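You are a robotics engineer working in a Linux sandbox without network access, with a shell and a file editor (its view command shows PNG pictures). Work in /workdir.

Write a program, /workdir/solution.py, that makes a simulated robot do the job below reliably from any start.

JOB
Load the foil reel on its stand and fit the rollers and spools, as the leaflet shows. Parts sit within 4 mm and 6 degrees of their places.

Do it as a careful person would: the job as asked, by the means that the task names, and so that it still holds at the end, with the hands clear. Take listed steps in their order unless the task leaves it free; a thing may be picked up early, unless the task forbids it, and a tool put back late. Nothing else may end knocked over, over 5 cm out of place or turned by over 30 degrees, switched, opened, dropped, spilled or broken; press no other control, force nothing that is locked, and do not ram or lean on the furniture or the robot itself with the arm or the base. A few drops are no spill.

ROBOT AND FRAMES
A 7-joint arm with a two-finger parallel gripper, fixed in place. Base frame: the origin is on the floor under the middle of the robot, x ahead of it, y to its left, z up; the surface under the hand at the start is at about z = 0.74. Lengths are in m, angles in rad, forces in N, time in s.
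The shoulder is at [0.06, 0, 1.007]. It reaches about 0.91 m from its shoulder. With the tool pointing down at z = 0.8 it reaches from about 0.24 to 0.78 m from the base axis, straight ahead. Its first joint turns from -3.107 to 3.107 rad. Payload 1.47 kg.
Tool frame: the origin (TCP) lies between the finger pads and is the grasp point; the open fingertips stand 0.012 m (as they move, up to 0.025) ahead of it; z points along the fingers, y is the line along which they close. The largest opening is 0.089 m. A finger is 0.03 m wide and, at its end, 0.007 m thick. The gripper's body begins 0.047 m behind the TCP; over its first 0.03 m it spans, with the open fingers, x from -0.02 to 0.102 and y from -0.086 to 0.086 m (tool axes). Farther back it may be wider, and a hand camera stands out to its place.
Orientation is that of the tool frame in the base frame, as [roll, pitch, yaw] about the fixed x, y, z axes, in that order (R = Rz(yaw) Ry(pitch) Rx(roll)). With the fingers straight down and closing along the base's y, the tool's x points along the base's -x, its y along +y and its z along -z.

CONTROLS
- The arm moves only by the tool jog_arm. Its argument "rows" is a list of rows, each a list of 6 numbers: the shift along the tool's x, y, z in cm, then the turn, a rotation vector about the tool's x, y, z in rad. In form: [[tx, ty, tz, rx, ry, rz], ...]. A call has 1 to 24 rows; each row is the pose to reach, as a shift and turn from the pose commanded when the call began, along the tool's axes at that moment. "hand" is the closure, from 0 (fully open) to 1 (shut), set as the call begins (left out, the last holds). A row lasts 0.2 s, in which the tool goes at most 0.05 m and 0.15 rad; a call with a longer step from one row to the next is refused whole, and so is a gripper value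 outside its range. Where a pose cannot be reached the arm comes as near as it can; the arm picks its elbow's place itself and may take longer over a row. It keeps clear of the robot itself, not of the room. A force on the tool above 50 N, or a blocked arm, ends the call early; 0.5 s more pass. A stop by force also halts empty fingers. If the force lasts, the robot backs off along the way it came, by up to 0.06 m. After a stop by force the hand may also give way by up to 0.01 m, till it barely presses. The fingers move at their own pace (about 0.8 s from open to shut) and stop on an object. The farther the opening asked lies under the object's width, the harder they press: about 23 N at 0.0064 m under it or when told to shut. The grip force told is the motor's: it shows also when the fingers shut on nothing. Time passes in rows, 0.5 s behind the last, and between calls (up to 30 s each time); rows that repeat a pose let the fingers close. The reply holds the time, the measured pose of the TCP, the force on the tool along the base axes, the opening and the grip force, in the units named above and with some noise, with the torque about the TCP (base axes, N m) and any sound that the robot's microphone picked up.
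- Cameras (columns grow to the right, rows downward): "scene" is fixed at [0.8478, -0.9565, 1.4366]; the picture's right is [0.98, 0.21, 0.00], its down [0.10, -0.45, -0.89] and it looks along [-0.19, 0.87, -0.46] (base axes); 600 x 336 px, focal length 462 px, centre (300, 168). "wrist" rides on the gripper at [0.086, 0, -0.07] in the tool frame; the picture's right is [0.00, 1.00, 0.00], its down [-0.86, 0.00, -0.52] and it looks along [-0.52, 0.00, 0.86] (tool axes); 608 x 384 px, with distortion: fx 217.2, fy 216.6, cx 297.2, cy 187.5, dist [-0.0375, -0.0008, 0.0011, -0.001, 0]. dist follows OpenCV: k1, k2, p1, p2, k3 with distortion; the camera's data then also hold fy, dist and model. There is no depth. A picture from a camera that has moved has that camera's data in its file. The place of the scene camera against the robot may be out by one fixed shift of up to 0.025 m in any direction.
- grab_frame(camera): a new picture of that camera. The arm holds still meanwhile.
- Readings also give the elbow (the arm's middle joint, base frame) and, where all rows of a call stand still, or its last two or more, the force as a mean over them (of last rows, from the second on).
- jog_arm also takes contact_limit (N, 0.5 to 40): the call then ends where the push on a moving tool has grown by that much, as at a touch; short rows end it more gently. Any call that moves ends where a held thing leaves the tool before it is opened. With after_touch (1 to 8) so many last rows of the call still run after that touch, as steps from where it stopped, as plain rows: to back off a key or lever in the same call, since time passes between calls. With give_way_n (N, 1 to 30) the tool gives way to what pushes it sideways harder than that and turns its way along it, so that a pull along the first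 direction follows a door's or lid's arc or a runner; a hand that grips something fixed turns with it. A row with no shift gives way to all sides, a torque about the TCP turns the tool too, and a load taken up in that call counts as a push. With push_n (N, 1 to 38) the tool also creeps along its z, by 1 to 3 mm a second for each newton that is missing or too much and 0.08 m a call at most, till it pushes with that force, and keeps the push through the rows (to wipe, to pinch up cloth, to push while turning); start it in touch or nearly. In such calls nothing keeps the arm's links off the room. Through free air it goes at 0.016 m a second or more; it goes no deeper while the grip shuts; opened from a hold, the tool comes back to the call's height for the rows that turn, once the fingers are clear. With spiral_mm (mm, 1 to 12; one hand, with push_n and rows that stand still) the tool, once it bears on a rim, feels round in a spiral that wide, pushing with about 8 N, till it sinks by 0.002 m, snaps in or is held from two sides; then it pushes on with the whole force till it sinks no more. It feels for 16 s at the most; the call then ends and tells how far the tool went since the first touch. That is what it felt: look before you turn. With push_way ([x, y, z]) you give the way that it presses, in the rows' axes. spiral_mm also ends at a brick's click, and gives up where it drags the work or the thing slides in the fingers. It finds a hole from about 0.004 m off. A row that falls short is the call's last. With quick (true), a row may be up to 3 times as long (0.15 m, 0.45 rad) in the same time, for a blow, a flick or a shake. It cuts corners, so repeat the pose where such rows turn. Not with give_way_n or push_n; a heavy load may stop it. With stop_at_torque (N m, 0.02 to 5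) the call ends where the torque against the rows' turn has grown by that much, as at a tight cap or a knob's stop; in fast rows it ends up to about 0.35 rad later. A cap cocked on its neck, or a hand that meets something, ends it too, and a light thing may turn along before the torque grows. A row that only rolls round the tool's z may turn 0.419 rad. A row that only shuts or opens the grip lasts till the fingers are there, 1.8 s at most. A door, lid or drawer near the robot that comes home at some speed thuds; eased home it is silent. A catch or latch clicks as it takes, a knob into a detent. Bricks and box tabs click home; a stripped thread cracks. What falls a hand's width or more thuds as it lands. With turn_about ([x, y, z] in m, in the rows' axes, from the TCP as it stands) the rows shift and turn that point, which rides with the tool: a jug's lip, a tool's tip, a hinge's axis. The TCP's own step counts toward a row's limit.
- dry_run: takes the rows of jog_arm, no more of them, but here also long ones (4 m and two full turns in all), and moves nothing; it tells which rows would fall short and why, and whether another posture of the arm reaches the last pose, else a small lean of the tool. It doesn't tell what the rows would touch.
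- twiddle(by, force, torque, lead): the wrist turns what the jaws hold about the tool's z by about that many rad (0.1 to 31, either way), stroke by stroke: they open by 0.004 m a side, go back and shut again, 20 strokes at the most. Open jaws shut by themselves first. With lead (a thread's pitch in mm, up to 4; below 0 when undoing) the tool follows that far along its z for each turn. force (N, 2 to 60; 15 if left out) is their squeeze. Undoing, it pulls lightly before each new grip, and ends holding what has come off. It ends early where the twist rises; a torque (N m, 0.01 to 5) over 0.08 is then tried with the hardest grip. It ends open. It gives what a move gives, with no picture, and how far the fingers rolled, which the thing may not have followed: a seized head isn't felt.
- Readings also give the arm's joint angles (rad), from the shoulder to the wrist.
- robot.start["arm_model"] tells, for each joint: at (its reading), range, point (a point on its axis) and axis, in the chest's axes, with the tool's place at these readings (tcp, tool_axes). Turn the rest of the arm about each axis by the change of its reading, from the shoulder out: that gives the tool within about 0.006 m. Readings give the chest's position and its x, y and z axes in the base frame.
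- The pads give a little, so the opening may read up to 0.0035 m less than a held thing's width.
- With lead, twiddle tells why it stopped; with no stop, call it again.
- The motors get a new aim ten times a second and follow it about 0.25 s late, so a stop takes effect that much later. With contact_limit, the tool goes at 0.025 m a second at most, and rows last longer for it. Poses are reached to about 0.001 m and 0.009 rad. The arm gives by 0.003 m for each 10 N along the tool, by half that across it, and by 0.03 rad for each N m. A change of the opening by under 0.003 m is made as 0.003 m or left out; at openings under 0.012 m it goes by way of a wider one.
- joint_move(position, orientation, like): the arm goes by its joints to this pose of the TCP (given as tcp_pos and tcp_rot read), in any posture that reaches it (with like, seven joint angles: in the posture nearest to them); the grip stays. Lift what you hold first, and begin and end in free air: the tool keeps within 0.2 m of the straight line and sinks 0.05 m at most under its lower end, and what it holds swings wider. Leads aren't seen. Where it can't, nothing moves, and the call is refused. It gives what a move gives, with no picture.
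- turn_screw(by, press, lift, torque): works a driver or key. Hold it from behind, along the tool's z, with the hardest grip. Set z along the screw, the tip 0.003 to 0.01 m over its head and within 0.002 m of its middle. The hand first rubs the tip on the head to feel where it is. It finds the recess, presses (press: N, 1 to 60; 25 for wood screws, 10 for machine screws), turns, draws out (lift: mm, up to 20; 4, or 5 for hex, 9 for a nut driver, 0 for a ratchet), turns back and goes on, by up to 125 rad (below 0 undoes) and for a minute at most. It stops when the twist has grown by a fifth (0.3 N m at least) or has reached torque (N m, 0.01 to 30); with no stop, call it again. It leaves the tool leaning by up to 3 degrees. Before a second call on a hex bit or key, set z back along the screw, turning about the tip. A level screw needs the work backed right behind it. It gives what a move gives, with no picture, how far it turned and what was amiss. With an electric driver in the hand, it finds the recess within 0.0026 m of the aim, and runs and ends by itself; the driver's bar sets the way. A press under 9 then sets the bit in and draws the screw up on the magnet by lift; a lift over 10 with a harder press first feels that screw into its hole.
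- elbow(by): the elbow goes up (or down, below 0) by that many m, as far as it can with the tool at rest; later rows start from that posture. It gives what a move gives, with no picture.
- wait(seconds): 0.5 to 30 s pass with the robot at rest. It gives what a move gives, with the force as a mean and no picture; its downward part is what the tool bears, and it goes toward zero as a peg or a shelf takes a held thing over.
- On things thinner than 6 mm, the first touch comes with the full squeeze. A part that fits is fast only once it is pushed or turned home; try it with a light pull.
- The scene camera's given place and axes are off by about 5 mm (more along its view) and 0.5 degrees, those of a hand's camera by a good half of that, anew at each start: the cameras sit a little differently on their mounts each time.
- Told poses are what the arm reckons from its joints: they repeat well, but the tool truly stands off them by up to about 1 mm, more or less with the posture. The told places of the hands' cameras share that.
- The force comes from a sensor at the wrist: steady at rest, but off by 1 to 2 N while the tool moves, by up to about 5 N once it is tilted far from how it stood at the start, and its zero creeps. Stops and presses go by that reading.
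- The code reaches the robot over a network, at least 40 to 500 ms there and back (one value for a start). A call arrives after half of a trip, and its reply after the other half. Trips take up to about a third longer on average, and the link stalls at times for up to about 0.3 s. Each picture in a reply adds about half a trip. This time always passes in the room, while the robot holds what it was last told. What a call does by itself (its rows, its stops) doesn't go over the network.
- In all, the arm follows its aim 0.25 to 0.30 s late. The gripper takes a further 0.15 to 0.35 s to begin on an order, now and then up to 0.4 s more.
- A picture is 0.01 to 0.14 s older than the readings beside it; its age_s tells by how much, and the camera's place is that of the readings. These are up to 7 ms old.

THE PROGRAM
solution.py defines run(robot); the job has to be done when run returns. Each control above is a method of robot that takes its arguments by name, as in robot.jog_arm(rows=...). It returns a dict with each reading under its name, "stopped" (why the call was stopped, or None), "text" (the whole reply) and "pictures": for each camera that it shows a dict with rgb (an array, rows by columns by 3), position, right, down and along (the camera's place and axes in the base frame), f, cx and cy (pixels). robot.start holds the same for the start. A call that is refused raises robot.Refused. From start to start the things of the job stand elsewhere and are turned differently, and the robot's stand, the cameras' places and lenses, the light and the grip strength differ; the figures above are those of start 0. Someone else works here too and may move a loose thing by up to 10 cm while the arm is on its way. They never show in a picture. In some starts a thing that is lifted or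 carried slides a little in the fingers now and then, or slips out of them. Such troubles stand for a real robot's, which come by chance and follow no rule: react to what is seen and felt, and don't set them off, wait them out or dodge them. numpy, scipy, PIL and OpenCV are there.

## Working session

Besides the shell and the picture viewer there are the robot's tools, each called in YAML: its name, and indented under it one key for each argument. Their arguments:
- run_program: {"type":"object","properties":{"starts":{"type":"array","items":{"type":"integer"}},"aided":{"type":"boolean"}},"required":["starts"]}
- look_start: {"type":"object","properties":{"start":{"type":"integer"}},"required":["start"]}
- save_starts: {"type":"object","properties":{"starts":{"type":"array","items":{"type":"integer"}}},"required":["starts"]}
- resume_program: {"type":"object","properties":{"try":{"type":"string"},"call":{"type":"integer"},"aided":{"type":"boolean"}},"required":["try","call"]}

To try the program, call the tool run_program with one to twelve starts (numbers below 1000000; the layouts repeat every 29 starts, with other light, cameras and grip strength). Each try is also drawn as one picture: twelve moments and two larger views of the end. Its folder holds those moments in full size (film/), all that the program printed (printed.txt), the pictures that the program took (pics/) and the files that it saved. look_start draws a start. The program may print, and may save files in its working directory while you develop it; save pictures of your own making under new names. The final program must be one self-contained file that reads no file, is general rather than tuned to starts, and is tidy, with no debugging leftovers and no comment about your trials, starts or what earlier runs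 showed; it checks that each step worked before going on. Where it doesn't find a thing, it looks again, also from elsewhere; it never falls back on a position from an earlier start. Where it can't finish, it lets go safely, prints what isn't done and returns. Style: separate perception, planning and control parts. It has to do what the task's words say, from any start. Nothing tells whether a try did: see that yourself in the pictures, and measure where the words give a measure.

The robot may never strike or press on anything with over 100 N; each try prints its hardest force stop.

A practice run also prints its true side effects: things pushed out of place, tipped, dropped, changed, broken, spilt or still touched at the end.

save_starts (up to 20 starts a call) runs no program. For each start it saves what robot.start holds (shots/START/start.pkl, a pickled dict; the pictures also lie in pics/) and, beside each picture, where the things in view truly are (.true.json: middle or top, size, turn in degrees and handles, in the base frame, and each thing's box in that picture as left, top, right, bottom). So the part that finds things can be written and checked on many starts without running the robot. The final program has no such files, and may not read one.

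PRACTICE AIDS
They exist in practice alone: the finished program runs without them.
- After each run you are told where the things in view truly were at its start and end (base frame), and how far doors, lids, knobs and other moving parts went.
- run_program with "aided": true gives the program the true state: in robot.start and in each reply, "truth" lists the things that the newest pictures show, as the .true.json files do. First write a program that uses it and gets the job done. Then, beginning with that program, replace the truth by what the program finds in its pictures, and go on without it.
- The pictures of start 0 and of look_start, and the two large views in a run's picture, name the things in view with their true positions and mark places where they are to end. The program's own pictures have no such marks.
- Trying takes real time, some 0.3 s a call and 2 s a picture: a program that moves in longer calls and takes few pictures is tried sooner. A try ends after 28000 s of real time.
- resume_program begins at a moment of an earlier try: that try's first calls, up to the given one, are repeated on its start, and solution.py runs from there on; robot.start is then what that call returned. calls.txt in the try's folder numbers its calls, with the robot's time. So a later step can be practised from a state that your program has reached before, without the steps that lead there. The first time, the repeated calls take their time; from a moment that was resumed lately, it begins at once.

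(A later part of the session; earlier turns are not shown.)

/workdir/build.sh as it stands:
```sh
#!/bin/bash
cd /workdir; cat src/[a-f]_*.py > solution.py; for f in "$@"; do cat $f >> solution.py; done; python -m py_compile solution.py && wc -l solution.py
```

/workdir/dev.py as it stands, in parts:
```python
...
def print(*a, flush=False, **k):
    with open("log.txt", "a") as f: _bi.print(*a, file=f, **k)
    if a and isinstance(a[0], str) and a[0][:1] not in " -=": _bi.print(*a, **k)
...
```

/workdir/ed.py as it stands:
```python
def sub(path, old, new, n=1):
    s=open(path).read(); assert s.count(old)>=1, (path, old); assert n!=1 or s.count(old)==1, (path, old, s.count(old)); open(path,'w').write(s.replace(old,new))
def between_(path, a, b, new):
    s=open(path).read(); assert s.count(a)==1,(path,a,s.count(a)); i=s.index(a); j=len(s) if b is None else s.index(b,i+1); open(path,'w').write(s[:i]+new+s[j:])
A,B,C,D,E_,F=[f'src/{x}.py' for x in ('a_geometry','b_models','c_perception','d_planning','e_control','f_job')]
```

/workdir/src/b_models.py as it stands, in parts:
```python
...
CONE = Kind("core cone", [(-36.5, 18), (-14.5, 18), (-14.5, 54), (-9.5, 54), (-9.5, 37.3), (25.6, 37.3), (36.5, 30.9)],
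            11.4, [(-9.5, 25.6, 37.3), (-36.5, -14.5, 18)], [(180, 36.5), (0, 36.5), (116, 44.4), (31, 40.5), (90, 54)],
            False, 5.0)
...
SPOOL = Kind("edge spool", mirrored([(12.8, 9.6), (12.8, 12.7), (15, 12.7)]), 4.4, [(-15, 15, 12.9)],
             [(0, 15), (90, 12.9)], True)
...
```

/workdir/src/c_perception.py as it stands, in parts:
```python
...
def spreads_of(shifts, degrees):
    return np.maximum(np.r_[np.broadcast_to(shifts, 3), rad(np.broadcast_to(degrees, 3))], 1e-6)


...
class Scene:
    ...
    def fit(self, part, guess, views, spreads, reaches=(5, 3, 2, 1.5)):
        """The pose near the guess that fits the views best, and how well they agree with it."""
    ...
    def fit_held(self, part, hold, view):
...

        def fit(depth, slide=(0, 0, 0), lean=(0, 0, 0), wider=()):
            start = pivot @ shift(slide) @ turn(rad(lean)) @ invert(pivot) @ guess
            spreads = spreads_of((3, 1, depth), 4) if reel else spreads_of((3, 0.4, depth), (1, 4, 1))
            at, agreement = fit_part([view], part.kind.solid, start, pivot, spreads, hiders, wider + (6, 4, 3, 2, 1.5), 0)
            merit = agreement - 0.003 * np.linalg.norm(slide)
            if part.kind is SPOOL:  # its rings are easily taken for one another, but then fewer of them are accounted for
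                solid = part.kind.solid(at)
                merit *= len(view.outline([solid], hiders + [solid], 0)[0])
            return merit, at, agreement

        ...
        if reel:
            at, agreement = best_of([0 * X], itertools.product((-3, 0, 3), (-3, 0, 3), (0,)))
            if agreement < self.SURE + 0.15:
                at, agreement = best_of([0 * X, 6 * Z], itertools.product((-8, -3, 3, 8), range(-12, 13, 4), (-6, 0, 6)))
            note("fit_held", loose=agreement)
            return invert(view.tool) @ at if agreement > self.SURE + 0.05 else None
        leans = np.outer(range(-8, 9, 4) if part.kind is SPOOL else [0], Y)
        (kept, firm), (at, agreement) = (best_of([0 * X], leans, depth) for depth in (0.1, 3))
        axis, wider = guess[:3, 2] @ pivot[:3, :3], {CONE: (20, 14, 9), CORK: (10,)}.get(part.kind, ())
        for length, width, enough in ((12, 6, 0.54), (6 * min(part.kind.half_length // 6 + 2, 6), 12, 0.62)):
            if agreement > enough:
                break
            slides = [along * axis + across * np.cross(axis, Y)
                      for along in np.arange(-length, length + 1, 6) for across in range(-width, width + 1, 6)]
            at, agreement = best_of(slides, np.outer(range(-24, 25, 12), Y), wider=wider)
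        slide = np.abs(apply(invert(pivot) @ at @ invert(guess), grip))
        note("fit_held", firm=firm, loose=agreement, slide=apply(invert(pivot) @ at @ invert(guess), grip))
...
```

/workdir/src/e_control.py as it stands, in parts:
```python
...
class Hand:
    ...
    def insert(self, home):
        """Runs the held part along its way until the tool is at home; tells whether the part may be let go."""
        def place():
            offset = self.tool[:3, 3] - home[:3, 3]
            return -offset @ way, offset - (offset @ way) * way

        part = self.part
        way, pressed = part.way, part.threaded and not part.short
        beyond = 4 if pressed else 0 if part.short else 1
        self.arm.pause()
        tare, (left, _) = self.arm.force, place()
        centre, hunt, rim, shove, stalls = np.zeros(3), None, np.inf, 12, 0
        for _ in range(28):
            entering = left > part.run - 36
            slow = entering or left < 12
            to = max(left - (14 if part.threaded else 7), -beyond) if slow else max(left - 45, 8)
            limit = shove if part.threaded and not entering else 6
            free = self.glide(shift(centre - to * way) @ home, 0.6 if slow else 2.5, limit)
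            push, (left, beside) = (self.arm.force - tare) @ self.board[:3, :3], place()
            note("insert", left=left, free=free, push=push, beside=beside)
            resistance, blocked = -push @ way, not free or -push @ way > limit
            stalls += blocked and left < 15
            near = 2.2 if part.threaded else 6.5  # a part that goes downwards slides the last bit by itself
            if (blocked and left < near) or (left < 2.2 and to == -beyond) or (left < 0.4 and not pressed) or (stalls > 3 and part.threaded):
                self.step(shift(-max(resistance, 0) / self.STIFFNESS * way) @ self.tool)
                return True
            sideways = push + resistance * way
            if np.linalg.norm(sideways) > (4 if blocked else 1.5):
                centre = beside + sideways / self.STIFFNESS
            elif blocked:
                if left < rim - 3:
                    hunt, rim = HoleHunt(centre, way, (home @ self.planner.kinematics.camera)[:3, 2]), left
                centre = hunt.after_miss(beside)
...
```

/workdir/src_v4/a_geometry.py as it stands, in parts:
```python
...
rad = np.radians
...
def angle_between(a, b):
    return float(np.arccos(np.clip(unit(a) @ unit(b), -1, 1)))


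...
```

```bash
cd /workdir; sed -n 330,660p src/d_planning.py
```

```text
        """For each grasp, the tool poses on the spins that are free and in reach, cheapest first."""
        tools = spins[None] @ np.array([invert(grasp.hold) for grasp in grasps])[:, None]
        up = tools[..., 2, :]
        tops = np.array([[grasp.top] for grasp in grasps])
        heel = np.sum(tops * (tops - up[..., :3]), -1)
        cost = 0.5 * (1 + up[..., 2]) + 0.3 * np.abs(up[..., 1]) + np.maximum(-up[..., 0], 0) + 6 * heel
        cost[(up[..., 2] > 0.2) | (up[..., 3] - 47 * up[..., 2] - 40 * np.abs(up[..., 1]) < TABLE_Z)] = np.inf
        for tool in self.shunned:
            cost += 1.5 * (np.abs((tools - tool) * [1, 1, 1, 0.02]).max((-2, -1)) < 0.3)
        tight = np.zeros(cost.shape)
        for k, grasp in enumerate(grasps):
            hopeful = np.isfinite(cost[k])
            if hopeful.any():
                tight[k, hopeful] = self.squeeze_cost(room.gaps(hand_cloud(grasp.width + 4)[::3], tools[k, hopeful]))
        hopeful = np.isfinite(cost + tight)
        joints = np.zeros(cost.shape + (7,))
        if hopeful.any():
            joints[hopeful], strain = self.kinematics.solve(self.in_base(tools[hopeful]))
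            cost[hopeful] += strain
            cost += 3 * np.any(tops, -1) * (joints[..., 5] < 0)  # to flip the wrist would turn the part over
        return [[(cost[g, k] + tight[g, k], Move(tools[g, k], joints[g, k], cost[g, k]))
                 for k in np.argsort(cost[g] + tight[g]) if np.isfinite(cost[g, k] + tight[g, k])]
                for g in range(len(grasps))]

    def vet(self, move, grasp, kind, room, carry, spares):
        """What it costs in tight spots to come with open jaws to a part's pose and to carry it along carry."""
        back, carried = self.path(move.tool, [shift(-self.STAND_OFF * move.tool[:3, 2])]), self.path(move.tool, carry)
        least = room.gaps(hand_cloud(grasp.width), carried).min()
        solid = kind.solid(grasp.hold)
        best = np.inf
        for spare in spares if least > 0.8 else ():
            gape = min(grasp.width + spare, MAX_OPENING)
            own = min(solid.distance(hand_cloud(gape) - way * Z).min() for way in (0, 8, 16, 28)) + room.slack
            cost = (self.squeeze_cost(min(least, room.gaps(hand_cloud(gape), back).min()))
                    + self.squeeze_cost(own + 6 - min(spares[0] / 2, 5)))
            if own > 1 and cost < best:
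                best, move.gape, move.carry = float(cost), gape, carry
        if np.isfinite(best):
            paths = [self.follow(poses, move.joints) for poses in (back, carried)]
            if any(path is None for path in paths) or self.arm_gap(room, np.vstack(paths)) < 8:
                return np.inf
        return best

    def cheapest(self, options, ceiling, *terms):
        best = None
        for hope, move in options:
            if hope >= ceiling - 0.05:
                break
            move.cost += self.vet(move, *terms)
            if move.cost < ceiling:
                best, ceiling = move, move.cost
        return best

    @staticmethod
    def after(take, options):
        """The options with the cost of the swing from the take added."""
        swings = [0.06 * np.abs(move.joints - take.joints).max() + 0.4 * (move.joints[5] * take.joints[5] < 0) for _, move in options]
        return sorted(((hope + swing, Move(move.tool, move.joints, move.cost + swing))
                       for (hope, move), swing in zip(options, swings)), key=lambda option: option[0])

    def transfer(self, part, grasps, source, lift, goals, carry, room):
        """The best of the grasps to take the part from source to one of the goals: (grasp, take, leave).

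        lift and carry lead from the source and from the goal into free air.
        """
        sources, goals = self.spins(self.both_ways(source, part.kind is REEL)), self.spins(goals)
        best, ceiling, patience = None, np.inf, 4
        for first in range(0, len(grasps), 30):
            batch = grasps[first:first + 30]
            patience -= best is not None
            if batch[0].cost > ceiling - 0.2 or patience == 0:
                break
            pairs = [(g, t) for g, t in zip(batch, self.options(batch, sources, room)) if t]
            leaves = self.options([g for g, _ in pairs], goals, room) if pairs else []
            hopes = [(g.cost + t[0][0] + s[0][0], g, t, s) for (g, t), s in zip(pairs, leaves) if s]
            for hope, grasp, takes, leaves in sorted(hopes, key=lambda entry: entry[0]):
                if hope > ceiling - 0.1:
                    break
                left = ceiling - grasp.cost
                take = self.cheapest(takes, left - leaves[0][0], grasp, part.kind, room, lift, self.TAKING)
                leave = take and self.cheapest(self.after(take, leaves), left - take.cost, grasp, part.kind, room, carry, self.LEAVING)
                if leave:
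                    best, ceiling = (grasp, take, leave), grasp.cost + take.cost + leave.cost
        return best

    def lift(self, part, room):
        """The short straight move that best frees the part from what it lies on or under."""
        if part.engaged:
            return [shift((part.errors(part.pose)[0] - part.run) * part.way)]
        ways = [Z] + [unit(way) for way in itertools.product((-1, 0, 1), (-1, 0, 1), (1, 0.15)) if any(way[:2])]
        cloud = apply(part.pose, part.kind.cloud)
        gaps = np.array([room.gaps(cloud, [shift(length * way) for length in np.linspace(0, self.LIFT, 6)]) for way in ways])
        merit = 3 * np.minimum(gaps - gaps[:, :1], 0).min(1) + np.minimum(gaps[:, -1], 5) + 5 * np.array(ways)[:, 2]
        return [shift(self.LIFT * ways[merit.argmax()])]

    def plan(self, part, source=None):
        """How to take the part from where it is straight to its seat; None if no grasp does both."""
        room = self.room(part)
        if source is not None:
            lift = self.UP
        else:
            source, lift = part.pose, [part.home_from(part.pose)] if part.engaged else self.lift(part, room)
        return self.transfer(part, grasps_of(part.kind), source, lift,
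                             self.both_ways(part.goal, part.kind.reversible), part.lead_in, room)

    def leaving(self, part, grasp, goals, carry, like=None):
        """How to leave a part, held as it is, at one of the goals, preferably with the tool much as in like."""
        room = self.room(part).eased(1.4)
        if like is not None:
            at = like.tool @ grasp.hold
            goal = max(goals, key=lambda goal: goal[:3, 2] @ at[:3, 2])
            move = self.near(like, frame(goal[:3, 3], goal[:3, 2], at[:3, 0]) @ invert(at))
            move.gape, move.carry = like.gape, carry
            if is_close(move.tool, like.tool, 2, 3) or np.isfinite(self.vet(move, grasp, part.kind, room, carry, self.LEAVING)):
                return move
        options = self.options([grasp], self.spins(goals), room)[0]
        return self.cheapest(options, np.inf, grasp, part.kind, room, carry, self.LEAVING)

    def free_spots(self, part, near):
        """A few spots on the board that have room for the part and are easy to reach, best first."""
        foot = apply(invert(self.scene.board), self.kinematics.shoulder)
        spots = np.array([(x, y, 0.0) for x in range(-380, 381, 20) for y in range(-120, 121, 20)])
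        others = [s for s in self.scene.solids(part) if s.reach > 3]
        clear = np.min([solid.distance(spots + 5 * Z) for solid in others], 0) - part.kind.body.reach
        merit = np.minimum(clear, 55) - 0.15 * np.abs(np.linalg.norm((spots - foot)[:, :2], axis=1) - 560)
        merit -= 0.02 * np.linalg.norm(spots - near, axis=1)
        chosen = []
        for k in np.argsort(-merit):
            if clear[k] > 8 and len(chosen) < 3 and all(np.linalg.norm(spots[k] - spot) > 70 for spot in chosen):
                chosen.append(spots[k])
        return chosen

    def over_free_spot(self, part, tool, joints):
        """A move that takes the tool, turned as it is, to well above a free spot."""
        spots = self.free_spots(part, tool[:3, 3]) or [tool[:3, 3]]
        return self.near(Move(tool, joints), shift(spots[0] + (2 * part.kind.body.reach + 40) * Z - tool[:3, 3]))

    def resting_places(self, part, near):
        """Lists of poses in which the part could be set down: its cradle if that is free, then lists at one free spot each."""
        places = [[shift(spot + height * Z) @ turn(yaw * Z) @ turn(rad(tilt) * Y)
                   for yaw in (rad(np.arange(0, 360, 45)) if tilt % 180 else [0])]
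                  for (tilt, height), spot in itertools.product(part.kind.rests[:2], self.free_spots(part, near))]
        if part.kind in (CONE, REEL, ROLLER):
            others = [other.solid() for other in self.scene.parts if other is not part and other.pose is not None]
            if all(solid.distance(apply(part.cradle, part.kind.cloud)).min() > 8 for solid in others):
                places.insert(0, [part.cradle])
        return places

    def deepest_pinch(self, part, points, tips, room):
        """The pinch that has the fingertips as far under the given pose as there is room for; None if there is none."""
        for drop in range(int(min(10, tips[2, 3] - TABLE_Z)), -3, -1):
            lowered = shift(-drop * Z) @ tips
            met = pinch(apply(invert(lowered), points))
            if met:
                middle, width, cost = met
                tool = lowered @ shift(0, middle, -tip_ahead(width))
                if room.gaps(hand_cloud(width + 6), [tool])[0] > 1.1:
                    return Grasp(invert(tool) @ self.spins([part.pose])[0], width, cost, makeshift=True)
        return None

    def pinches(self, part):
        """Makeshift grasps for a part that lies out of the way of the usual ones.

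        The pads' corners are tried on it from all sides, then round the best of those poses.
        """
        room, chance, count = self.room(part), np.random.default_rng(len(self.shunned)), 8000
        points = apply(part.pose, part.kind.body.surface(max(0.8, part.kind.radius / 12)))
        angles = np.column_stack([chance.normal(180, 25, count), chance.uniform(110, 195, count), chance.uniform(0, 360, count)])
        trials = [pose(R, spot + PAD_HALF * R[:, 0]) for R, spot in
                  zip(Rotation.from_euler("zyz", angles, degrees=True).as_matrix(), chance.choice(points, count))]
        found = []
        for most in (1000, 300, 300, 300):
            strains = self.kinematics.solve(self.in_base(trials) @ shift(0, 0, -tip_ahead(2 * part.kind.radius)))[1]
            for k in np.flatnonzero(np.isfinite(strains))[:most]:
                grasp = self.deepest_pinch(part, points, trials[k], room)
                if grasp:
                    found.append((grasp.cost + strains[k], grasp, trials[k]))
            if not found:
                break
            found.sort(key=lambda entry: entry[0])
            trials = [tips @ nudge(chance.normal(0, spreads_of(1, 5))) for _ in range(60) for _, _, tips in found[:12]]
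        return [grasp for _, grasp, _ in found[:200]]

    def relocation(self, part, grasps):
        """How to take the part by one of the grasps and set it down where an easy straight plan exists; None if there is no way."""
        kind, room = part.kind, self.room(part)
        lift = self.lift(part, room)
        options = zip(grasps, self.options(grasps, self.spins(self.both_ways(part.pose, kind is REEL)), room))
        options = sorted(((grasp, takes) for grasp, takes in options if takes), key=lambda pair: pair[0].cost + pair[1][0][0])
        usable = (grasp for grasp, takes in options if self.cheapest(takes[:6], np.inf, grasp, kind, room, lift, self.TAKING))
        grasps = sorted(itertools.islice(usable, 90), key=lambda grasp: grasp.cost)
        plans = []
        for places in self.resting_places(part, part.pose[:3, 3]) if grasps else ():
            places = [place for place in places if np.abs(apply(place, kind.cloud).mean(0) - part.pose[:3, 3]).max() > 15]
            for _ in range(4):
                goals = [goal for place in places for goal in self.both_ways(place, kind.reversible)]
                plan = goals and self.transfer(part, grasps, part.pose, lift, goals, self.UP, room)
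                if not plan:
                    break
                at = plan[2].tool @ plan[0].hold
                onward = self.plan(part, at)
                if onward:
                    plans.append((sum(step.cost for step in plan + onward), plan))
                    if sum(step.cost for step in onward) < self.EASY:
                        return min(plans, key=lambda entry: entry[0])[1]
                places = [place for place in places if place[:3, 2] @ at[:3, 2] < 0.99
                          and (place[:3, 2] @ at[:3, 2] > -0.99 or not kind.reversible)]
        return min(plans, key=lambda entry: entry[0])[1] if plans else None

    # ----- looking and travelling

    def sights(self, part):
        """Sights (target, azimuth, dip, distance) of the whole part, slantwise to its axis, the most open ones first."""
        target, distance = part.pose[:3, 3], 130 + 1.5 * part.kind.body.reach
        outward = unit(target - apply(invert(self.scene.board), self.kinematics.shoulder))
        points, hiders = apply(part.pose, part.kind.cloud[::3]), self.scene.solids(part) + [BOARD]

        def merit(way):
            hidden = np.any([solid.hides(target - distance * heading(*way), points) for solid in hiders], 0)
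            return 0.15 * heading(*way) @ outward - 0.002 * way[1] - hidden.mean()

        axis = np.degrees(np.arctan2(part.pose[1, 2], part.pose[0, 2]))
        ways = [max((azimuth, 55), (azimuth, 75), key=merit) for azimuth in axis + np.arange(45, 360, 90)]
        return [(target, azimuth, dip, distance) for azimuth, dip in sorted(ways, key=merit, reverse=True)]

    def lookout(self, target, azimuth, dip, distance, joints, cloud):
        """A pose from which the hand's camera sees the target from about that far, looking about that way."""
        aim, room = frame(target, heading(azimuth, dip)), self.room()
        views = [(aim @ turn(rad(off) * np.array([np.cos(side), np.sin(side), 0])) @ turn(roll * Z)
                  @ shift(0, 0, -distance * far) @ turn(-rad(10) * X), 0.04 * off + 2 * (far - 1))
                 for off in (0, 15, 30) for side in rad(np.arange(0, 360 if off else 1, 60))
                 for roll in rad(np.arange(0, 360, 20)) for far in (1, 1.2, 1.5)]
        tools = np.array([camera for camera, _ in views]) @ invert(self.kinematics.camera)
        postures, cost = self.kinematics.solve(self.in_base(tools))
        cost += [price for _, price in views] + 0.7 * (1 + tools[:, 2, 2]) + 0.1 * np.abs(postures - joints).max(1)
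        for k in np.argsort(cost)[:np.isfinite(cost).sum()]:
            if room.gaps(cloud[::3], tools[[k]])[0] > self.FREE + 2 and self.arm_gap(room, postures[[k]]) > 25:
                return Move(tools[k], postures[k])
        return None

    def floors(self, held):
        """How low the hand may swing: clear of loose parts wherever they may be, else of the missing ones, else at all."""
        loose = [part for part in self.scene.parts if part is not held and not part.seated]
        missing = [part for part in loose if part.pose is None]
        return sorted({max([2 * part.kind.radius + 15 for part in parts], default=TABLE_Z)
                       for parts in ([] if held else loose, missing, [])}, reverse=True)

    def is_straight_run(self, tool, joints, goal, cloud):
        """Whether the tool may go straight from where it is to a goal close by."""
        if is_close(tool, goal.tool, 6, 5):
            return True
        if not is_close(tool, goal.tool, 150, 25):
            return False
        poses = self.path(tool, [goal.tool @ invert(tool)])
        gaps = self.room().gaps(cloud, poses)
        return gaps.min() > min(gaps[0] - 0.5, gaps[-1] - 0.5, 3) and self.follow(poses, joints) is not None

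    def exits(self, move, load, room):
        """Ways straight out into free air from a move, as (cost, the move at their end)."""
        gap = room.gaps(load.cloud, [move.tool])[0]
        headroom = apply(move.tool, load.cloud)[:, 2].min() - load.floor
        found = [(0, move)] if gap > self.FREE and headroom > 0 else []
        others = [unit(way) for way in itertools.product((-1, 0, 1), (-1, 0, 1), (0, 1)) if any(way[:2])]
        for rank, way in enumerate([Z, -move.tool[:3, 2]] + others):
            poses = [shift(length * way) @ move.tool for length in range(0, 211, 7)]
            gaps = room.gaps(load.cloud[::2], poses)
            joints, cost = self.kinematics.track(self.in_base(poses), np.tile(move.joints, (len(poses), 1)))
            jumps = np.abs(np.diff(joints, axis=0, prepend=joints[:1])).max(1)
            sound = np.cumprod((gaps > min(gap - 0.5, 6)) & np.isfinite(cost) & (jumps < 0.25))
            found += [(7 * k + 15 * min(rank, 2), Move(poses[k], joints[k])) for k in (2, 4, 7, 11, 16, 22, 30)
                      if sound[k] and gaps[k] > self.FREE and headroom + 7 * k * way[2] > 0]
        return sorted(found, key=lambda entry: entry[0])

    @staticmethod
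    def sweep(corners):
        """Closely spaced postures from each corner to the next."""
        return np.vstack([np.linspace(a, b, int(np.abs(b - a).max() / 0.025) + 2) for a, b in zip(corners, corners[1:])])

    def swing_is_free(self, corners, load, room):
        """Whether the arm may go by its joints through these postures."""
        joints = self.sweep(corners)
        tools = invert(self.scene.board) @ self.kinematics.forward(joints)[0]
        upright = tools[:, 2, :3] @ load.top
        return (tools[:, 2, 3].min() > TABLE_Z and tools[:, 2, 2].max() < 0.4 and upright.min() > upright[[0, -1]].min() - 0.25
                and (tools[:, 2, :3] @ load.cloud[::4].T + tools[:, 2, 3:]).min() > load.floor - 8
                and all(room.gaps(load.cloud[::4], tools[k::5]).min() > self.FREE - 4 for k in range(min(5, len(tools))))
                and self.arm_gap(room, joints[::2]) > 10)

    def route(self, start, goal, load, room):
        """A way from start to goal: (end of the straight way out, postures to swing through, start of the way in)."""
        pairs = [(a + b + 0.5 * max(a, b), out, entry)
                 for (a, out), (b, entry) in itertools.product(self.exits(start, load, room), self.exits(goal, load, room))]
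        if not pairs:
            return None
        pairs.sort(key=lambda pair: pair[0])
        chance, direct, bent = np.random.default_rng(0), min(len(pairs), 100), 3000
        pairs = pairs[:direct] + [pairs[int(len(pairs) * share ** 3)] for share in chance.random(bent)]
        outs, entries = (np.array([pair[k].joints for pair in pairs]) for k in (1, 2))
        spreads = np.r_[np.zeros(direct), np.maximum(0.7 * chance.random(bent) ** 1.5 - 0.03, 0)]
        bends = spreads[:, None] * (chance.normal(size=outs.shape) * [0.7, 1, 0, 1, 1, 1, 0.5] - [0, 0.3, 0, 0, 0, 0, 0])
        vias = outs + chance.uniform(0.25, 0.75, (len(outs), 1)) * (entries - outs) + bends
        probes = np.hstack([a + share * (b - a) for a, b in ((outs, vias), (entries, vias)) for share in (0.2, 0.5, 0.8)] + [vias])
        tools = (invert(self.scene.board) @ self.kinematics.forward(probes.reshape(-1, 7))[0]).reshape(len(vias), -1, 4, 4)
        cost = [pair[0] for pair in pairs] + 30 * (spreads > 0) + 250 * np.linalg.norm(bends, axis=1)
        cost += load.dread * tools[..., 2, 3].max(1)
        sound = np.all((vias > self.kinematics.LOW + 0.05) & (vias < self.kinematics.HIGH - 0.05), 1)
        order = [k for k in np.argsort(cost) if not spreads[k] or (sound[k] and abs(vias[k, 5]) > self.BENT)]
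        for batch in np.array_split(order, 20):
            gaps = room.gaps(load.cloud[::12], np.vstack(tools[batch])).reshape(len(batch), -1).min(1)
            for k in batch[gaps > self.FREE - 4]:
                corners = [outs[k], vias[k], entries[k]] if spreads[k] else [outs[k], entries[k]]
                if self.swing_is_free(corners, load, room):
                    return pairs[k][1], corners, pairs[k][2]
        return None

    def legs(self, corners, most):
        """A swing cut into runs of postures in which no joint turns by much more than most; none ends with a straight wrist."""
        runs = []
        for start, end in zip(corners, corners[1:]):
            postures = self.sweep([start, end])
            stops = np.union1d(np.flatnonzero(np.abs(postures[:, 5]) > self.BENT), [0, len(postures) - 1])
            count = int(np.max(np.abs(end - start) / most)) + 1
            cuts = [stops[np.abs(stops - k).argmin()] for k in np.linspace(0, len(postures) - 1, count + 1)]
            runs += [postures[a:b + 1] for a, b in zip(cuts, cuts[1:]) if b > a]
        return runs
```

```bash
cd /workdir; grep -n "spool" runs/025_start153/log.txt | tail -30; echo; awk '/call 305/{f=1} f' runs/025_start153/log.txt | cut -c1-170 | head -90
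```

```text
18:    search edge spool at=[426.51   3.    15.    -0.    -0.     1.  ] t=0.42
19:    search edge spool at=[187.07 -58.07  15.    -0.    -0.     1.  ] t=0.44
159:    check edge spool at=[187.1  -57.66  14.3   -0.01  -0.02   1.  ] d=[ 0.03  0.42 -0.7 ] agree=0.76
191:    check edge spool at=[187.03 -57.98  14.37  -0.01  -0.01   1.  ] d=[-0.03  0.09 -0.63] agree=0.73
205:    check edge spool at=[187.52 -58.59  13.51   0.    -0.     1.  ] d=[ 0.45 -0.51 -1.49] agree=0.84
211:    check edge spool at=[187.46 -58.21  14.39  -0.01  -0.01   1.  ] d=[ 0.39 -0.13 -0.61] agree=0.72
298:-- call 305 t=711: edge spool
304:    check edge spool at=[426.3    2.9   14.89  -0.     0.     1.  ] d=[ 0.06  0.   -0.11] agree=0.66
305:== edge spool 0.6s G1.9 w25.8 [-7.    0.   14.86  0.5   0.   -0.87] take z[ 0.01  0.5  -0.87] x[0.01 0.87 0.5 ] c0.8 leave z[ 0.17 -0.47 -0.87] x[ 0.3  -0.81  0.5 ] c1.5
309:    check edge spool at=[426.11   2.74  14.93   0.     0.     1.  ] d=[-0.19 -0.16  0.04] agree=0.87
310:    check edge spool at=[426.27   2.78  14.96  -0.01   0.01   1.  ] d=[0.15 0.04 0.03] agree=0.71
493:edge spool: it would not go in.

-- call 305 t=711: edge spool
  view 48 t=716
    register d=[-0.16  0.31 -0.35 -0.05 -0.05 -0.02]
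  view 49 t=722
    register d=[ 0.21 -0.28 -0.29  0.05  0.02  0.01]
    settle at=[426.24   2.9   15.    -0.     0.     1.  ] merit=0.66
    check edge spool at=[426.3    2.9   14.89  -0.     0.     1.  ] d=[ 0.06  0.   -0.11] agree=0.66
== edge spool 0.6s G1.9 w25.8 [-7.    0.   14.86  0.5   0.   -0.87] take z[ 0.01  0.5  -0.87] x[0.01 0.87 0.5 ] c0.8 leave z[ 0.17 -0.47 -0.87] x[ 0.3  -0.81  0.5 ] c1.5
    opening 41.8 -> 42.1 F=0.1
  view 50 t=729
    register d=[-0.04 -0.67 -0.12  0.09  0.01 -0.01]
    check edge spool at=[426.11   2.74  14.93   0.     0.     1.  ] d=[-0.19 -0.16  0.04] agree=0.87
    check edge spool at=[426.27   2.78  14.96  -0.01   0.01   1.  ] d=[0.15 0.04 0.03] agree=0.71
    opening 0.0 -> 24.6 F=24.5
    gripped opening=24.6 force=[-0.1 -0.6  0.1] q=[-0.09  1.19  0.03  0.85  0.49  0.81 -1.14]
    trace True 39 [ 0.14  1.02 -0.16  0.96  0.43  1.08 -0.18] [ 0.13  0.04 -0.12 -0.29  0.04 -0.04] zmax 76.0
    trace True 39 [ 0.36  0.77 -0.2   1.35  0.24  1.13  0.74] [-0.42  0.4  -0.22 -0.12 -0.12 -0.05] zmax 70.0
    trace True 39 [ 0.57  0.51 -0.21  1.75  0.01  1.17  1.7 ] [-0.15  0.55  1.36 -0.12 -0.08  0.08] zmax 76.0
    trace True 39 [ 0.65  0.24 -0.1   2.14 -0.28  1.23  2.71] [ 1.67  0.12 -0.58  0.2   0.36 -0.1 ] zmax 84.0
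  view 51 t=766
    register d=[-0.07 -0.4  -0.24  0.02  0.04 -0.05]
    fit_held firm=0.54 loose=0.76 slide=[1.45 0.38 3.39]
    held d=[-2.2   0.37  2.91  0.03 -6.43  0.02] agree=0.76 t=0.04
  view 52 t=768
    register d=[ 0.12 -0.22 -0.39  0.01  0.06 -0.02]
    fit_held firm=0.78 loose=0.77 slide=[-0.74  0.25 -0.54]
    held d=[-0.58  0.29 -0.6  -0.13 -0.29 -0.1 ] agree=0.77 t=0.06
    insert left=34.46 free=True push=[ 0.   -0.57 -0.1 ] beside=[0.44 0.3  0.  ]
    STOP stopped in row 12: the force on the tool changed by as much as was ask [0.7, 0.0, 0.0]
    insert left=30.26 free=False push=[ 0.35 -0.07  0.2 ] beside=[ 0.23 -0.18  0.  ]
    insert left=29.87 free=True push=[-1.06 -0.79  4.7 ] beside=[-0.69  1.45  0.  ]
    STOP stopped in row 6: the force on the tool changed by as much as was aske [0.3, 0.0, 0.7]
    insert left=29.87 free=False push=[ 0.42  0.42 -0.1 ] beside=[-0.55  1.45  0.  ]
    STOP stopped in row 12: the force on the tool changed by as much as was ask [0.3, 0.7, 0.0]
    insert left=29.96 free=False push=[-0.49 -0.07 -0.  ] beside=[-0.27  0.6   0.  ]
    STOP stopped in row 12: the force on the tool changed by as much as was ask [0.5, 0.8, 0.0]
    insert left=30.26 free=False push=[-0.14  0.42  0.  ] beside=[ 0.58 -1.1   0.  ]
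    STOP stopped in row 12: the force on the tool changed by as much as was ask [0.3, 0.1, 0.2]
    insert left=30.06 free=False push=[-0.  -0.   0.1] beside=[-0.48 -0.61  0.  ]
    insert left=29.97 free=True push=[ 0.21 -1.07  5.  ] beside=[0.58 1.3  0.  ]
    STOP stopped in row 6: the force on the tool changed by as much as was aske [0.3, 0.4, 0.5]
    insert left=29.97 free=False push=[-0.14  0.42  0.  ] beside=[0.51 1.52 0.  ]
    STOP stopped in row 12: the force on the tool changed by as much as was ask [0.5, 0.8, -0.3]
    insert left=30.26 free=False push=[-0.07  0.07  0.  ] beside=[1.01 0.31 0.  ]
    insert left=30.06 free=True push=[0.92 0.34 4.1 ] beside=[-0.9   0.53  0.  ]
    STOP stopped in row 5: the force on the tool changed by as much as was aske [0.1, -0.1, 0.5]
    insert left=30.06 free=False push=[ 0.35 -0.07 -0.1 ] beside=[-0.97  0.6   0.  ]
    STOP stopped in row 11: the force on the tool changed by as much as was ask [0.5, 0.1, 0.7]
    insert left=30.66 free=False push=[ 0.21 -0.21  0.6 ] beside=[ 0.23 -1.88  0.  ]
    STOP stopped in row 12: the force on the tool changed by as much as was ask [0.5, 0.3, 0.1]
    insert left=30.46 free=False push=[-0.14 -0.    0.3 ] beside=[ 1.36 -1.6   0.  ]
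    insert left=29.27 free=True push=[-0.71  0.84  1.7 ] beside=[-1.47  3.22  0.  ]
    insert left=22.37 free=True push=[0.28 4.38 1.61] beside=[-1.47  3.94  0.  ]
    STOP stopped in row 5: the force on the tool changed by as much as was aske [2.1, 2.9, -0.1]
    insert left=22.27 free=False push=[-1.13  6.08 -1.19] beside=[-1.4   3.87  0.  ]
    insert left=22.37 free=True push=[0.64 1.19 4.2 ] beside=[-1.18  3.94  0.  ]
    STOP stopped in row 6: the force on the tool changed by as much as was aske [2.5, 1.3, 0.1]
    insert left=22.27 free=False push=[-0.14  3.54 -0.29] beside=[-1.18  3.8   0.  ]
    STOP stopped in row 12: the force on the tool changed by as much as was ask [0.5, 0.2, 0.3]
    insert left=22.47 free=False push=[-0.  -0.   0.5] beside=[-1.04  4.22  0.  ]
    STOP stopped in row 8: the force on the tool changed by as much as was aske [0.7, -0.1, -0.3]
    insert left=24.37 free=False push=[ 1.77 -1.2   0.4 ] beside=[-1.4   4.29  0.  ]
    STOP stopped in row 10: the force on the tool changed by as much as was ask [0.4, 0.2, -0.2]
    insert left=27.58 free=False push=[ 1.7  -1.27  0.7 ] beside=[-1.82  5.41  0.  ]
    STOP stopped in row 12: the force on the tool changed by as much as was ask [0.3, 0.7, -0.1]
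    insert left=28.38 free=False push=[-0.28  0.   -0.3 ] beside=[-1.54  6.12  0.  ]
    insert left=27.07 free=True push=[ 0.78 -1.07  3.9 ] beside=[-1.54  5.27  0.  ]
    STOP stopped in row 7: the force on the tool changed by as much as was aske [1.8, 0.3, -3.3]
    insert left=24.27 free=False push=[ 0.42 -0.    0.3 ] beside=[-1.54  4.29  0.  ]
    STOP stopped in row 12: the force on the tool changed by as much as was ask [1.0, -0.2, 0.5]
    insert left=24.17 free=False push=[ 0.57 -0.14  0.7 ] beside=[-1.82  4.43  0.  ]
    STOP stopped in row 12: the force on the tool changed by as much as was ask [-0.3, -0.3, 0.1]
    insert left=23.07 free=False push=[-0.14 -0.42 -0.1 ] beside=[-1.33  4.5   0.  ]
    STOP stopped in row 12: the force on the tool changed by as much as was ask [-1.2, -2.0, 0.6]
    insert left=23.28 free=False push=[-0.21 -2.9  -0.11] beside=[-2.53  6.84  0.  ]
  view 53 t=931
    register d=[-0.13 -0.27 -0.27  0.02  0.06 -0.04]
    fit_held firm=0.72 loose=0.85 slide=[ 0.47 -0.23  2.41]
    held d=[-0.58 -0.11 -0.41  0.15 -4.96  0.12] agree=0.85 t=0.04
    trace True 32 [ 0.71  0.45  0.13  1.84 -0.1   1.13  2.14] [ 0.15 -0.03  0.46  0.04 -0.09 -0.  ] zmax 116.0
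    trace True 32 [ 0.56  0.32  0.29  2.15 -0.03  0.62  1.44] [ 0.19  0.33 -0.2  -0.22  0.01  0.04] zmax 72.0
    trace True 23 [0.72 0.21 0.12 2.38 0.15 0.25 0.84] [-0.15 -0.09  0.09  0.05  0.11  0.05] zmax 70.0
    trace True 41 [ 1.26  0.03 -0.4   2.78  0.43 -0.4  -0.2 ] [-1.07 -0.17 -0.02 -0.23  0.04 -0.02] zmax 115.0
    swing [ 0.86  0.02  0.    2.78  0.44 -0.4  -0.22] [ 1.26  0.03 -0.4   2.78  0.43 -0.4  -0.2 ] [-0.51 -0.33  0.07 -0.23  0.04  0.11]
  view 54 t=948
    register d=[-0.11 -0.09 -0.29  0.07 -0.06 -0.06]
    fit_held firm=0.67 loose=0.76 slide=[-0.95 -1.01  2.08]
    held d=[-0.8  -0.98 -0.85 -0.07 -0.25 -0.06] agree=0.76 t=0.06
    insert left=33.38 free=True push=[ 0.71 -0.    0.1 ] beside=[-0.01  0.56  0.  ]
    STOP stopped in row 10: the force on the tool changed by as much as was ask [0.2, 0.1, 1.5]
```

```bash
cd /workdir; awk '/call 334/{f=1} f' runs/025_start156/log.txt | cut -c1-170 | head -90
```

```text
-- call 334 t=876: edge spool
  view 55 t=885
    register d=[ 0.57 -0.43  0.09  0.04  0.07  0.04]
  view 56 t=891
    register d=[-0.55  0.21 -0.07 -0.01 -0.02 -0.02]
    settle at=[373.7   94.88  15.     0.    -0.     1.  ] merit=0.63
    check edge spool at=[373.74  94.93  14.86  -0.    -0.     1.  ] d=[ 0.04  0.05 -0.14] agree=0.64
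== edge spool 1.0s G1.9 w25.8 [-7.    0.   14.86  0.5   0.   -0.87] take z[ 0.47  0.17 -0.87] x[0.81 0.3  0.5 ] c0.8 leave z[ 0.17 -0.47 -0.87] x[ 0.3  -0.81  0.5 ] c1.4
    opening 36.8 -> 36.9 F=0.0
  view 57 t=899
    register d=[-0.4   0.19 -0.31 -0.03 -0.07 -0.  ]
    check edge spool at=[374.18  95.17  14.94   0.01  -0.     1.  ] d=[0.44 0.24 0.08] agree=0.85
    check edge spool at=[373.9   95.01  14.66   0.     0.01   1.  ] d=[-0.28 -0.16 -0.28] agree=0.69
    opening 0.0 -> 25.2 F=28.3
    gripped opening=25.2 force=[-0.1 -0.2  0.2] q=[ 0.16  1.1  -0.03  1.04 -0.45  0.62  0.9 ]
    trace True 38 [ 0.42  0.57 -0.11  1.69 -0.32  0.91  1.76] [ 0.09  1.1   1.22 -0.22  0.16 -0.04] zmax 76.0
    trace True 38 [ 0.67  0.11 -0.15  2.32 -0.3   1.17  2.7 ] [-0.1  -0.32  0.06  0.01 -0.03 -0.54] zmax 84.0
  view 58 t=931
    register d=[ 0.25 -0.09  0.13 -0.01  0.02 -0.02]
    fit_held firm=0.47 loose=0.61 slide=[ 0.38 -0.72  3.32]
    held d=[-0.06 -0.22  0.09  0.15 -2.36  0.09] agree=0.61 t=0.06
    insert left=34.24 free=True push=[-0.21  0.07  0.2 ] beside=[ 0.4  -0.09  0.  ]
    insert left=27.24 free=True push=[-2.54  1.41  0.81] beside=[-0.81  0.43  0.  ]
    insert left=20.14 free=True push=[-0.28 -0.28  0.3 ] beside=[-0.95  0.46  0.  ]
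    STOP stopped in row 7: the force on the tool changed by as much as was aske [-0.1, -0.3, -0.1]
    insert left=18.84 free=False push=[ 0.07 -0.07 -0.1 ] beside=[-1.02  0.53  0.  ]
    STOP stopped in row 8: the force on the tool changed by as much as was aske [0.5, -3.1, -0.4]
    insert left=20.44 free=False push=[ 4.38 -0.71 -0.11] beside=[-1.16  0.24  0.  ]
    insert left=19.74 free=True push=[ 1.13 -1.    3.9 ] beside=[-0.6   0.39  0.  ]
    STOP stopped in row 7: the force on the tool changed by as much as was aske [0.3, -0.5, 0.3]
    insert left=18.94 free=False push=[ 0.14 -0.28  0.4 ] beside=[-0.88  0.39  0.  ]
    STOP stopped in row 10: the force on the tool changed by as much as was ask [1.0, -2.5, 0.3]
    insert left=19.64 free=False push=[ 2.33 -0.78  0.7 ] beside=[-1.52  0.18  0.  ]
    STOP stopped in row 7: the force on the tool changed by as much as was aske [0.7, -3.1, 0.0]
    insert left=21.44 free=False push=[ 5.73 -1.35  0.39] beside=[-1.45  0.38  0.  ]
    insert left=21.14 free=True push=[ 3.25 -0.44  3.3 ] beside=[-1.45  0.52  0.  ]
    STOP stopped in row 6: the force on the tool changed by as much as was aske [1.0, -2.6, -0.2]
    insert left=19.74 free=False push=[ 2.4  -1.27  0.29] beside=[-1.38  0.6   0.  ]
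    STOP stopped in row 9: the force on the tool changed by as much as was aske [0.9, -3.2, -0.1]
    insert left=23.64 free=False push=[ 3.04 -1.06  0.19] beside=[-1.59  0.94  0.  ]
    insert left=22.84 free=True push=[-3.18 -1.64  3.8 ] beside=[-1.23  1.15  0.  ]
    STOP stopped in row 7: the force on the tool changed by as much as was aske [-2.7, 1.8, 0.5]
    insert left=21.44 free=False push=[-4.1   0.14  0.6 ] beside=[-1.16  0.81  0.  ]
    insert left=20.54 free=True push=[-2.12 -2.27  3.09] beside=[-1.23  0.6   0.  ]
    STOP stopped in row 7: the force on the tool changed by as much as was aske [-1.8, 0.0, 1.0]
    insert left=19.24 free=False push=[-1.41 -1.84  1.49] beside=[-1.16  0.53  0.  ]
    STOP stopped in row 9: the force on the tool changed by as much as was aske [-3.4, -0.7, -0.6]
    insert left=21.84 free=False push=[-3.96 -3.82  0.69] beside=[-0.88  0.66  0.  ]
    insert left=20.94 free=True push=[-2.4 -1.   1.9] beside=[-0.95  0.74  0.  ]
    STOP stopped in row 8: the force on the tool changed by as much as was aske [-1.2, -0.1, -0.7]
    insert left=19.14 free=False push=[-2.55 -1.56  1.  ] beside=[-1.02  0.67  0.  ]
    STOP stopped in row 11: the force on the tool changed by as much as was ask [-3.5, 0.3, -0.1]
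    insert left=20.64 free=False push=[-3.82 -1.27  0.7 ] beside=[-0.81  0.45  0.  ]
    insert left=19.64 free=True push=[-2.4   0.14  1.6 ] beside=[-1.09  0.88  0.  ]
    STOP stopped in row 6: the force on the tool changed by as much as was aske [-1.1, 2.1, -1.1]
    insert left=18.04 free=False push=[-2.26  0.99 -0.3 ] beside=[-0.74  0.53  0.  ]
    STOP stopped in row 12: the force on the tool changed by as much as was ask [0.6, -1.1, 0.7]
    insert left=18.04 free=False push=[2.69 0.85 0.7 ] beside=[-1.09  0.32  0.  ]
    STOP stopped in row 8: the force on the tool changed by as much as was aske [2.0, -1.8, 0.0]
    insert left=20.24 free=False push=[ 4.03  0.64 -0.5 ] beside=[-1.45  0.39  0.  ]
    insert left=19.44 free=True push=[ 3.89 -1.36  4.09] beside=[-1.24  0.6   0.  ]
    STOP stopped in row 7: the force on the tool changed by as much as was aske [2.6, -1.4, 0.3]
    insert left=17.24 free=False push=[2.69 1.13 0.5 ] beside=[-1.1   0.18  0.  ]
    STOP stopped in row 10: the force on the tool changed by as much as was ask [0.3, -0.9, 0.1]
    insert left=18.84 free=False push=[ 0.28 -0.    0.3 ] beside=[-1.38  0.46  0.  ]
    insert left=18.04 free=True push=[ 4.17 -1.93  4.89] beside=[-1.24  0.46  0.  ]
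  view 59 t=1087
    register d=[-0.18  0.09 -0.18 -0.02 -0.02 -0.02]
    fit_held firm=0.56 loose=0.62 slide=[-0.63 -0.68  1.37]
    held d=[-0.05 -0.46 -0.26  0.28  3.14  0.19] agree=0.62 t=0.1
    insert left=34.73 free=True push=[ 0.21 -0.07  0.3 ] beside=[0.29 0.62 0.  ]
    insert left=27.43 free=True push=[-0.42  0.14 -0.1 ] beside=[-0.2  -0.14  0.  ]
    insert left=20.83 free=True push=[ 0.35 -0.07 -0.  ] beside=[-0.13 -0.19  0.  ]
    insert left=13.43 free=True push=[0.28 0.14 0.2 ] beside=[-0.13 -0.17  0.  ]
    insert left=6.33 free=True push=[-1.98  1.27  1.2 ] beside=[0.01 0.13 0.  ]
    insert left=-0.07 free=True push=[ 0.14 -0.43  2.  ] beside=[0.22 0.22 0.  ]
    opening 34.8 -> 35.2 F=0.0
  view 60 t=1116
    register d=[ 0.02 -0.03 -0.13 -0.03  0.01 -0.02]
    check edge spool at=[-89.88 -95.22  26.3    0.01  -0.01   1.  ] d=[-0.05 -0.46 -0.63] agree=0.82
    confirm errors=[-0.7   0.31  0.62] seated=True
-- call 453 t=1116: edge spool
  view 61 t=1122
    register d=[-0.16  0.03 -0.03 -0.01 -0.02  0.01]
  view 62 t=1127
    register d=[ 0.12 -0.09  0.1  -0.    0.02  0.02]
    settle at=[ 429.24 -106.57   15.      0.      0.      1.  ] merit=0.65
    check edge spool at=[ 429.17 -106.62   14.67    0.01    0.      1.  ] d=[-0.07 -0.06 -0.33] agree=0.65
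== edge spool 0.3s G1.6 w25.8 [ 0.    0.   14.86 -0.    0.   -1.  ] take z[-0.01 -0.   -1.  ] x[ 0.15 -0.99  0.  ] c0.1 leave z[-0.  0. -1.] x[ 0.17 -0.98 -0.  ] c0.1
    opening 41.8 -> 42.0 F=0.0
```

```bash
cd /workdir; cp -r src src_v5; cat t19.py; python - <<'E'
from ed import *
sub(E_, """        beyond = 4 if pressed else 0 if part.short else 1
""", """        beyond = 4 if pressed else 0 if part.short else 1
        # how near to home a blocked part may be let go, at once and after some tries: one that goes downwards slides on by itself
        at_once, at_last, tries = (2.2, 15, 3) if part.threaded else (6.5, 24, 1) if part.kind is SPOOL else (6.5, 0, 0)
""")
sub(E_, """            stalls += blocked and left < 15
            near = 2.2 if part.threaded else 6.5  # a part that goes downwards slides the last bit by itself
            if (blocked and left < near) or (left < 2.2 and to == -beyond) or (left < 0.4 and not pressed) or (stalls > 3 and part.threaded):
""", """            stalls += blocked and left < at_last
            if (blocked and left < at_once) or (left < 2.2 and to == -beyond) or (left < 0.4 and not pressed) or stalls > tries:
""")
sub(C, """        def fit(depth, slide=(0, 0, 0), lean=(0, 0, 0), wider=()):
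""", """        def fit(depth, slide=(0, 0, 0), lean=(0, 0, 0), wider=(), play=4):
""")
sub(C, "spreads_of((3, 0.4, depth), (1, 4, 1))", "spreads_of((3, 0.4, depth), (1, play, 1))")
sub(C, """        axis, wider = guess[:3, 2] @ pivot[:3, :3], {CONE""", """        if part.kind is SPOOL and angle_between(kept[:3, 2], guess[:3, 2]) < rad(3.5):
            kept = fit(0.1, play=0.2)[1]  # it is too short to show so small a lean truly
        axis, wider = guess[:3, 2] @ pivot[:3, :3], {CONE""")
E
./build.sh dev.py; ls runs/025_start153/*.pkl | grep state; echo /workdir/runs/025_start153/state305.pkl > resume.txt
```

```text
from show import *
from show import _p
import glob,re,show,tscene
kind=sys.argv[1]; out=[]
def nt(what,**k): L.update(k)
tscene.note=nt; L={}
for run in sorted(glob.glob('runs/02*')):
    lines=open(run+'/log.txt').read().splitlines(); hold=None
    for l in lines:
        m=re.match(r'-- call (\d+) t=\d+: (.*)',l)
        if m: cur=m.group(2).split()[-1]; call=int(m.group(1)); hold=None
        m=re.match(r'== .*? G\S+ (?:w\S+ )?\[(.*?)\]',l)
        if m and cur==kind: a=list(map(float,m.group(1).split())); hold=frame(a[:3],a[3:])
        m=re.match(r'  view (\d+)',l)
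        if m: n=int(m.group(1))
        if 'fit_held' in l and hold is not None:
            sc,P=state(f'{run}/state{call:03d}.pkl'); p=[q for q in sc.parts if q.kind.name.endswith(kind) and not q.seated][0]; p.pose=None
            v=loadv(run,n,sc); sc.register(v,[(p.kind,hold)]); t=time.time(); h=sc.fit_held(p,hold,v)
            print(run[5:],n,hold[:3,2],'None' if h is None else np.r_[h[:3,3]-hold[:3,3],np.degrees(np.cross(hold[:3,2],h[:3,2]))[1]],f"{L['firm']:.2f} {L['loose']:.2f}",L['slide'],f'{time.time()-t:.1f}s'); out.append(L['slide']); hold=None
print(np.median(out,0),np.std(out,0))
2318 solution.py
runs/025_start153/state019.pkl
runs/025_start153/state054.pkl
runs/025_start153/state088.pkl
runs/025_start153/state128.pkl
runs/025_start153/state161.pkl
runs/025_start153/state196.pkl
runs/025_start153/state204.pkl
runs/025_start153/state243.pkl
runs/025_start153/state276.pkl
runs/025_start153/state305.pkl
```

resume_program:
  try: "runs/025_start153"
  call: 305

```text
start 153: the program ran to its end; ended at 867 s after 74 calls; force stops 0; side effects: none; picture: runs/026_start153/film.png
truly, at the start (base frame, m): cork brake disc middle [0.341, 0.364, 0.782], turned 45.0 degrees; core cone middle [0.442, 0.506, 0.806], turned 101.0 degrees; core cone middle [0.732, -0.004, 0.806], turned 169.0 degrees; narrow foil reel middle [0.348, 0.596, 0.812], turned 45.0 degrees; brass collar middle [0.654, 0.053, 0.771], turned 45.0 degrees; lock pin middle [0.723, 0.168, 0.761], turned -54.0 degrees; guide roller middle [0.273, 0.499, 0.763], turned -135.0 degrees; edge spool middle [0.848, 0.005, 0.767], turned -31.0 degrees; guide roller middle [0.227, 0.453, 0.763], turned -135.0 degrees; edge spool middle [0.636, 0.131, 0.767], turned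 -30.0 degrees; reel stand middle [0.537, 0.325, 0.816], turned -45.0 degrees; reel parts board middle [0.544, 0.304, 0.759], turned -45.0 degrees
truly, at the end (base frame, m): cork brake disc middle [0.522, 0.439, 0.847], turned 45.0 degrees; core cone middle [0.551, 0.411, 0.846], turned 176.0 degrees; core cone middle [0.606, 0.356, 0.847], turned -135.0 degrees; narrow foil reel middle [0.578, 0.383, 0.846], turned 47.0 degrees; brass collar middle [0.637, 0.325, 0.847], turned 45.0 degrees; lock pin middle [0.646, 0.316, 0.857], turned 34.0 degrees; guide roller middle [0.515, 0.32, 0.792], turned 45.0 degrees; edge spool middle [0.414, 0.3, 0.779], turned -121.0 degrees; guide roller middle [0.484, 0.287, 0.792], turned -135.0 degrees; edge spool middle [0.496, 0.218, 0.779], turned -49.0 degrees; reel stand middle [0.537, 0.325, 0.816], turned -45.0 degrees; reel parts board middle [0.544, 0.304, 0.759], turned -45.0 degrees; reel stand leaflet middle [0.896, 0.432, 0.873], turned -39.0 degrees
All parts are in their places.
```

```bash
cd /workdir; cut -c1-170 runs/026_start153/log.txt | grep -E "held|insert|final|confirm"; python3 -c "
for s in range(165,200): print(s,s%29,end=' | ')"
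```

```text
    fit_held firm=0.7 loose=0.73 slide=[1.31 0.32 1.26]
    held d=[ 0.87 -0.02  0.92  0.75  0.02  0.43] agree=0.68 t=0.34
    insert left=34.16 free=True push=[-0.14  0.   -0.3 ] beside=[0.07 0.34 0.  ]
    insert left=26.36 free=True push=[0.07 0.07 0.  ] beside=[ 0.49 -0.2   0.  ]
    insert left=19.96 free=True push=[ 1.48 -0.35 -0.2 ] beside=[0.14 0.16 0.  ]
    insert left=13.06 free=True push=[-0.28  0.28 -0.5 ] beside=[ 0.5  -0.17  0.  ]
    insert left=6.26 free=True push=[ 1.48 -2.06  2.3 ] beside=[ 0.43 -0.23  0.  ]
    insert left=-0.24 free=True push=[ 0.14 -0.85  1.6 ] beside=[ 0.57 -0.22  0.  ]
    confirm errors=[0.41 0.33 0.82] seated=True
    fit_held firm=0.56 loose=0.59 slide=[-0.91 -0.35  3.39]
    held d=[-0.3  -0.3  -0.28 -0.19 -0.02 -0.  ] agree=0.55 t=0.44
    insert left=35.17 free=True push=[-0.64 -0.35 -0.1 ] beside=[0.56 0.29 0.  ]
    insert left=26.97 free=True push=[-0.78  0.35 -0.1 ] beside=[ 0.41 -0.27  0.  ]
    insert left=20.27 free=True push=[ 2.05 -1.35  0.6 ] beside=[-0.16 -0.12  0.  ]
    insert left=13.57 free=True push=[-0.28 -0.42 -0.2 ] beside=[-0.09 -0.18  0.  ]
    insert left=6.67 free=True push=[-0.64  0.07 -0.2 ] beside=[ 0.04 -0.17  0.  ]
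    insert left=0.17 free=True push=[-0.64 -0.64  1.9 ] beside=[-0.03 -0.09  0.  ]
    confirm errors=[0.73 0.67 1.23] seated=True
    final cork brake disc errors=[0.65 0.89 0.46]
    final core cone errors=[0.51 0.71 0.11]
    final foil reel errors=[0.23 1.32 0.26]
    final core cone errors=[0.79 0.57 0.28]
    final brass collar errors=[0.5  0.55 0.25]
    final lock pin errors=[0.27 0.6  0.68]
    final guide roller errors=[-0.32  0.43  0.44]
    final guide roller errors=[-0.28  0.52  0.73]
    final edge spool errors=[-0.14  0.31  0.56]
    final edge spool errors=[-0.17  0.2   0.18]
165 20 | 166 21 | 167 22 | 168 23 | 169 24 | 170 25 | 171 26 | 172 27 | 173 28 | 174 0 | 175 1 | 176 2 | 177 3 | 178 4 | 179 5 | 180 6 | 181 7 | 182 8 | 183 9 | 184 10 | 185 11 | 186 12 | 187 13 | 188 14 | 189 15 | 190 16 | 191 17 | 192 18 | 193 19 | 194 20 | 195 21 | 196 22 | 197 23 | 198 24 | 199 25 | 
```

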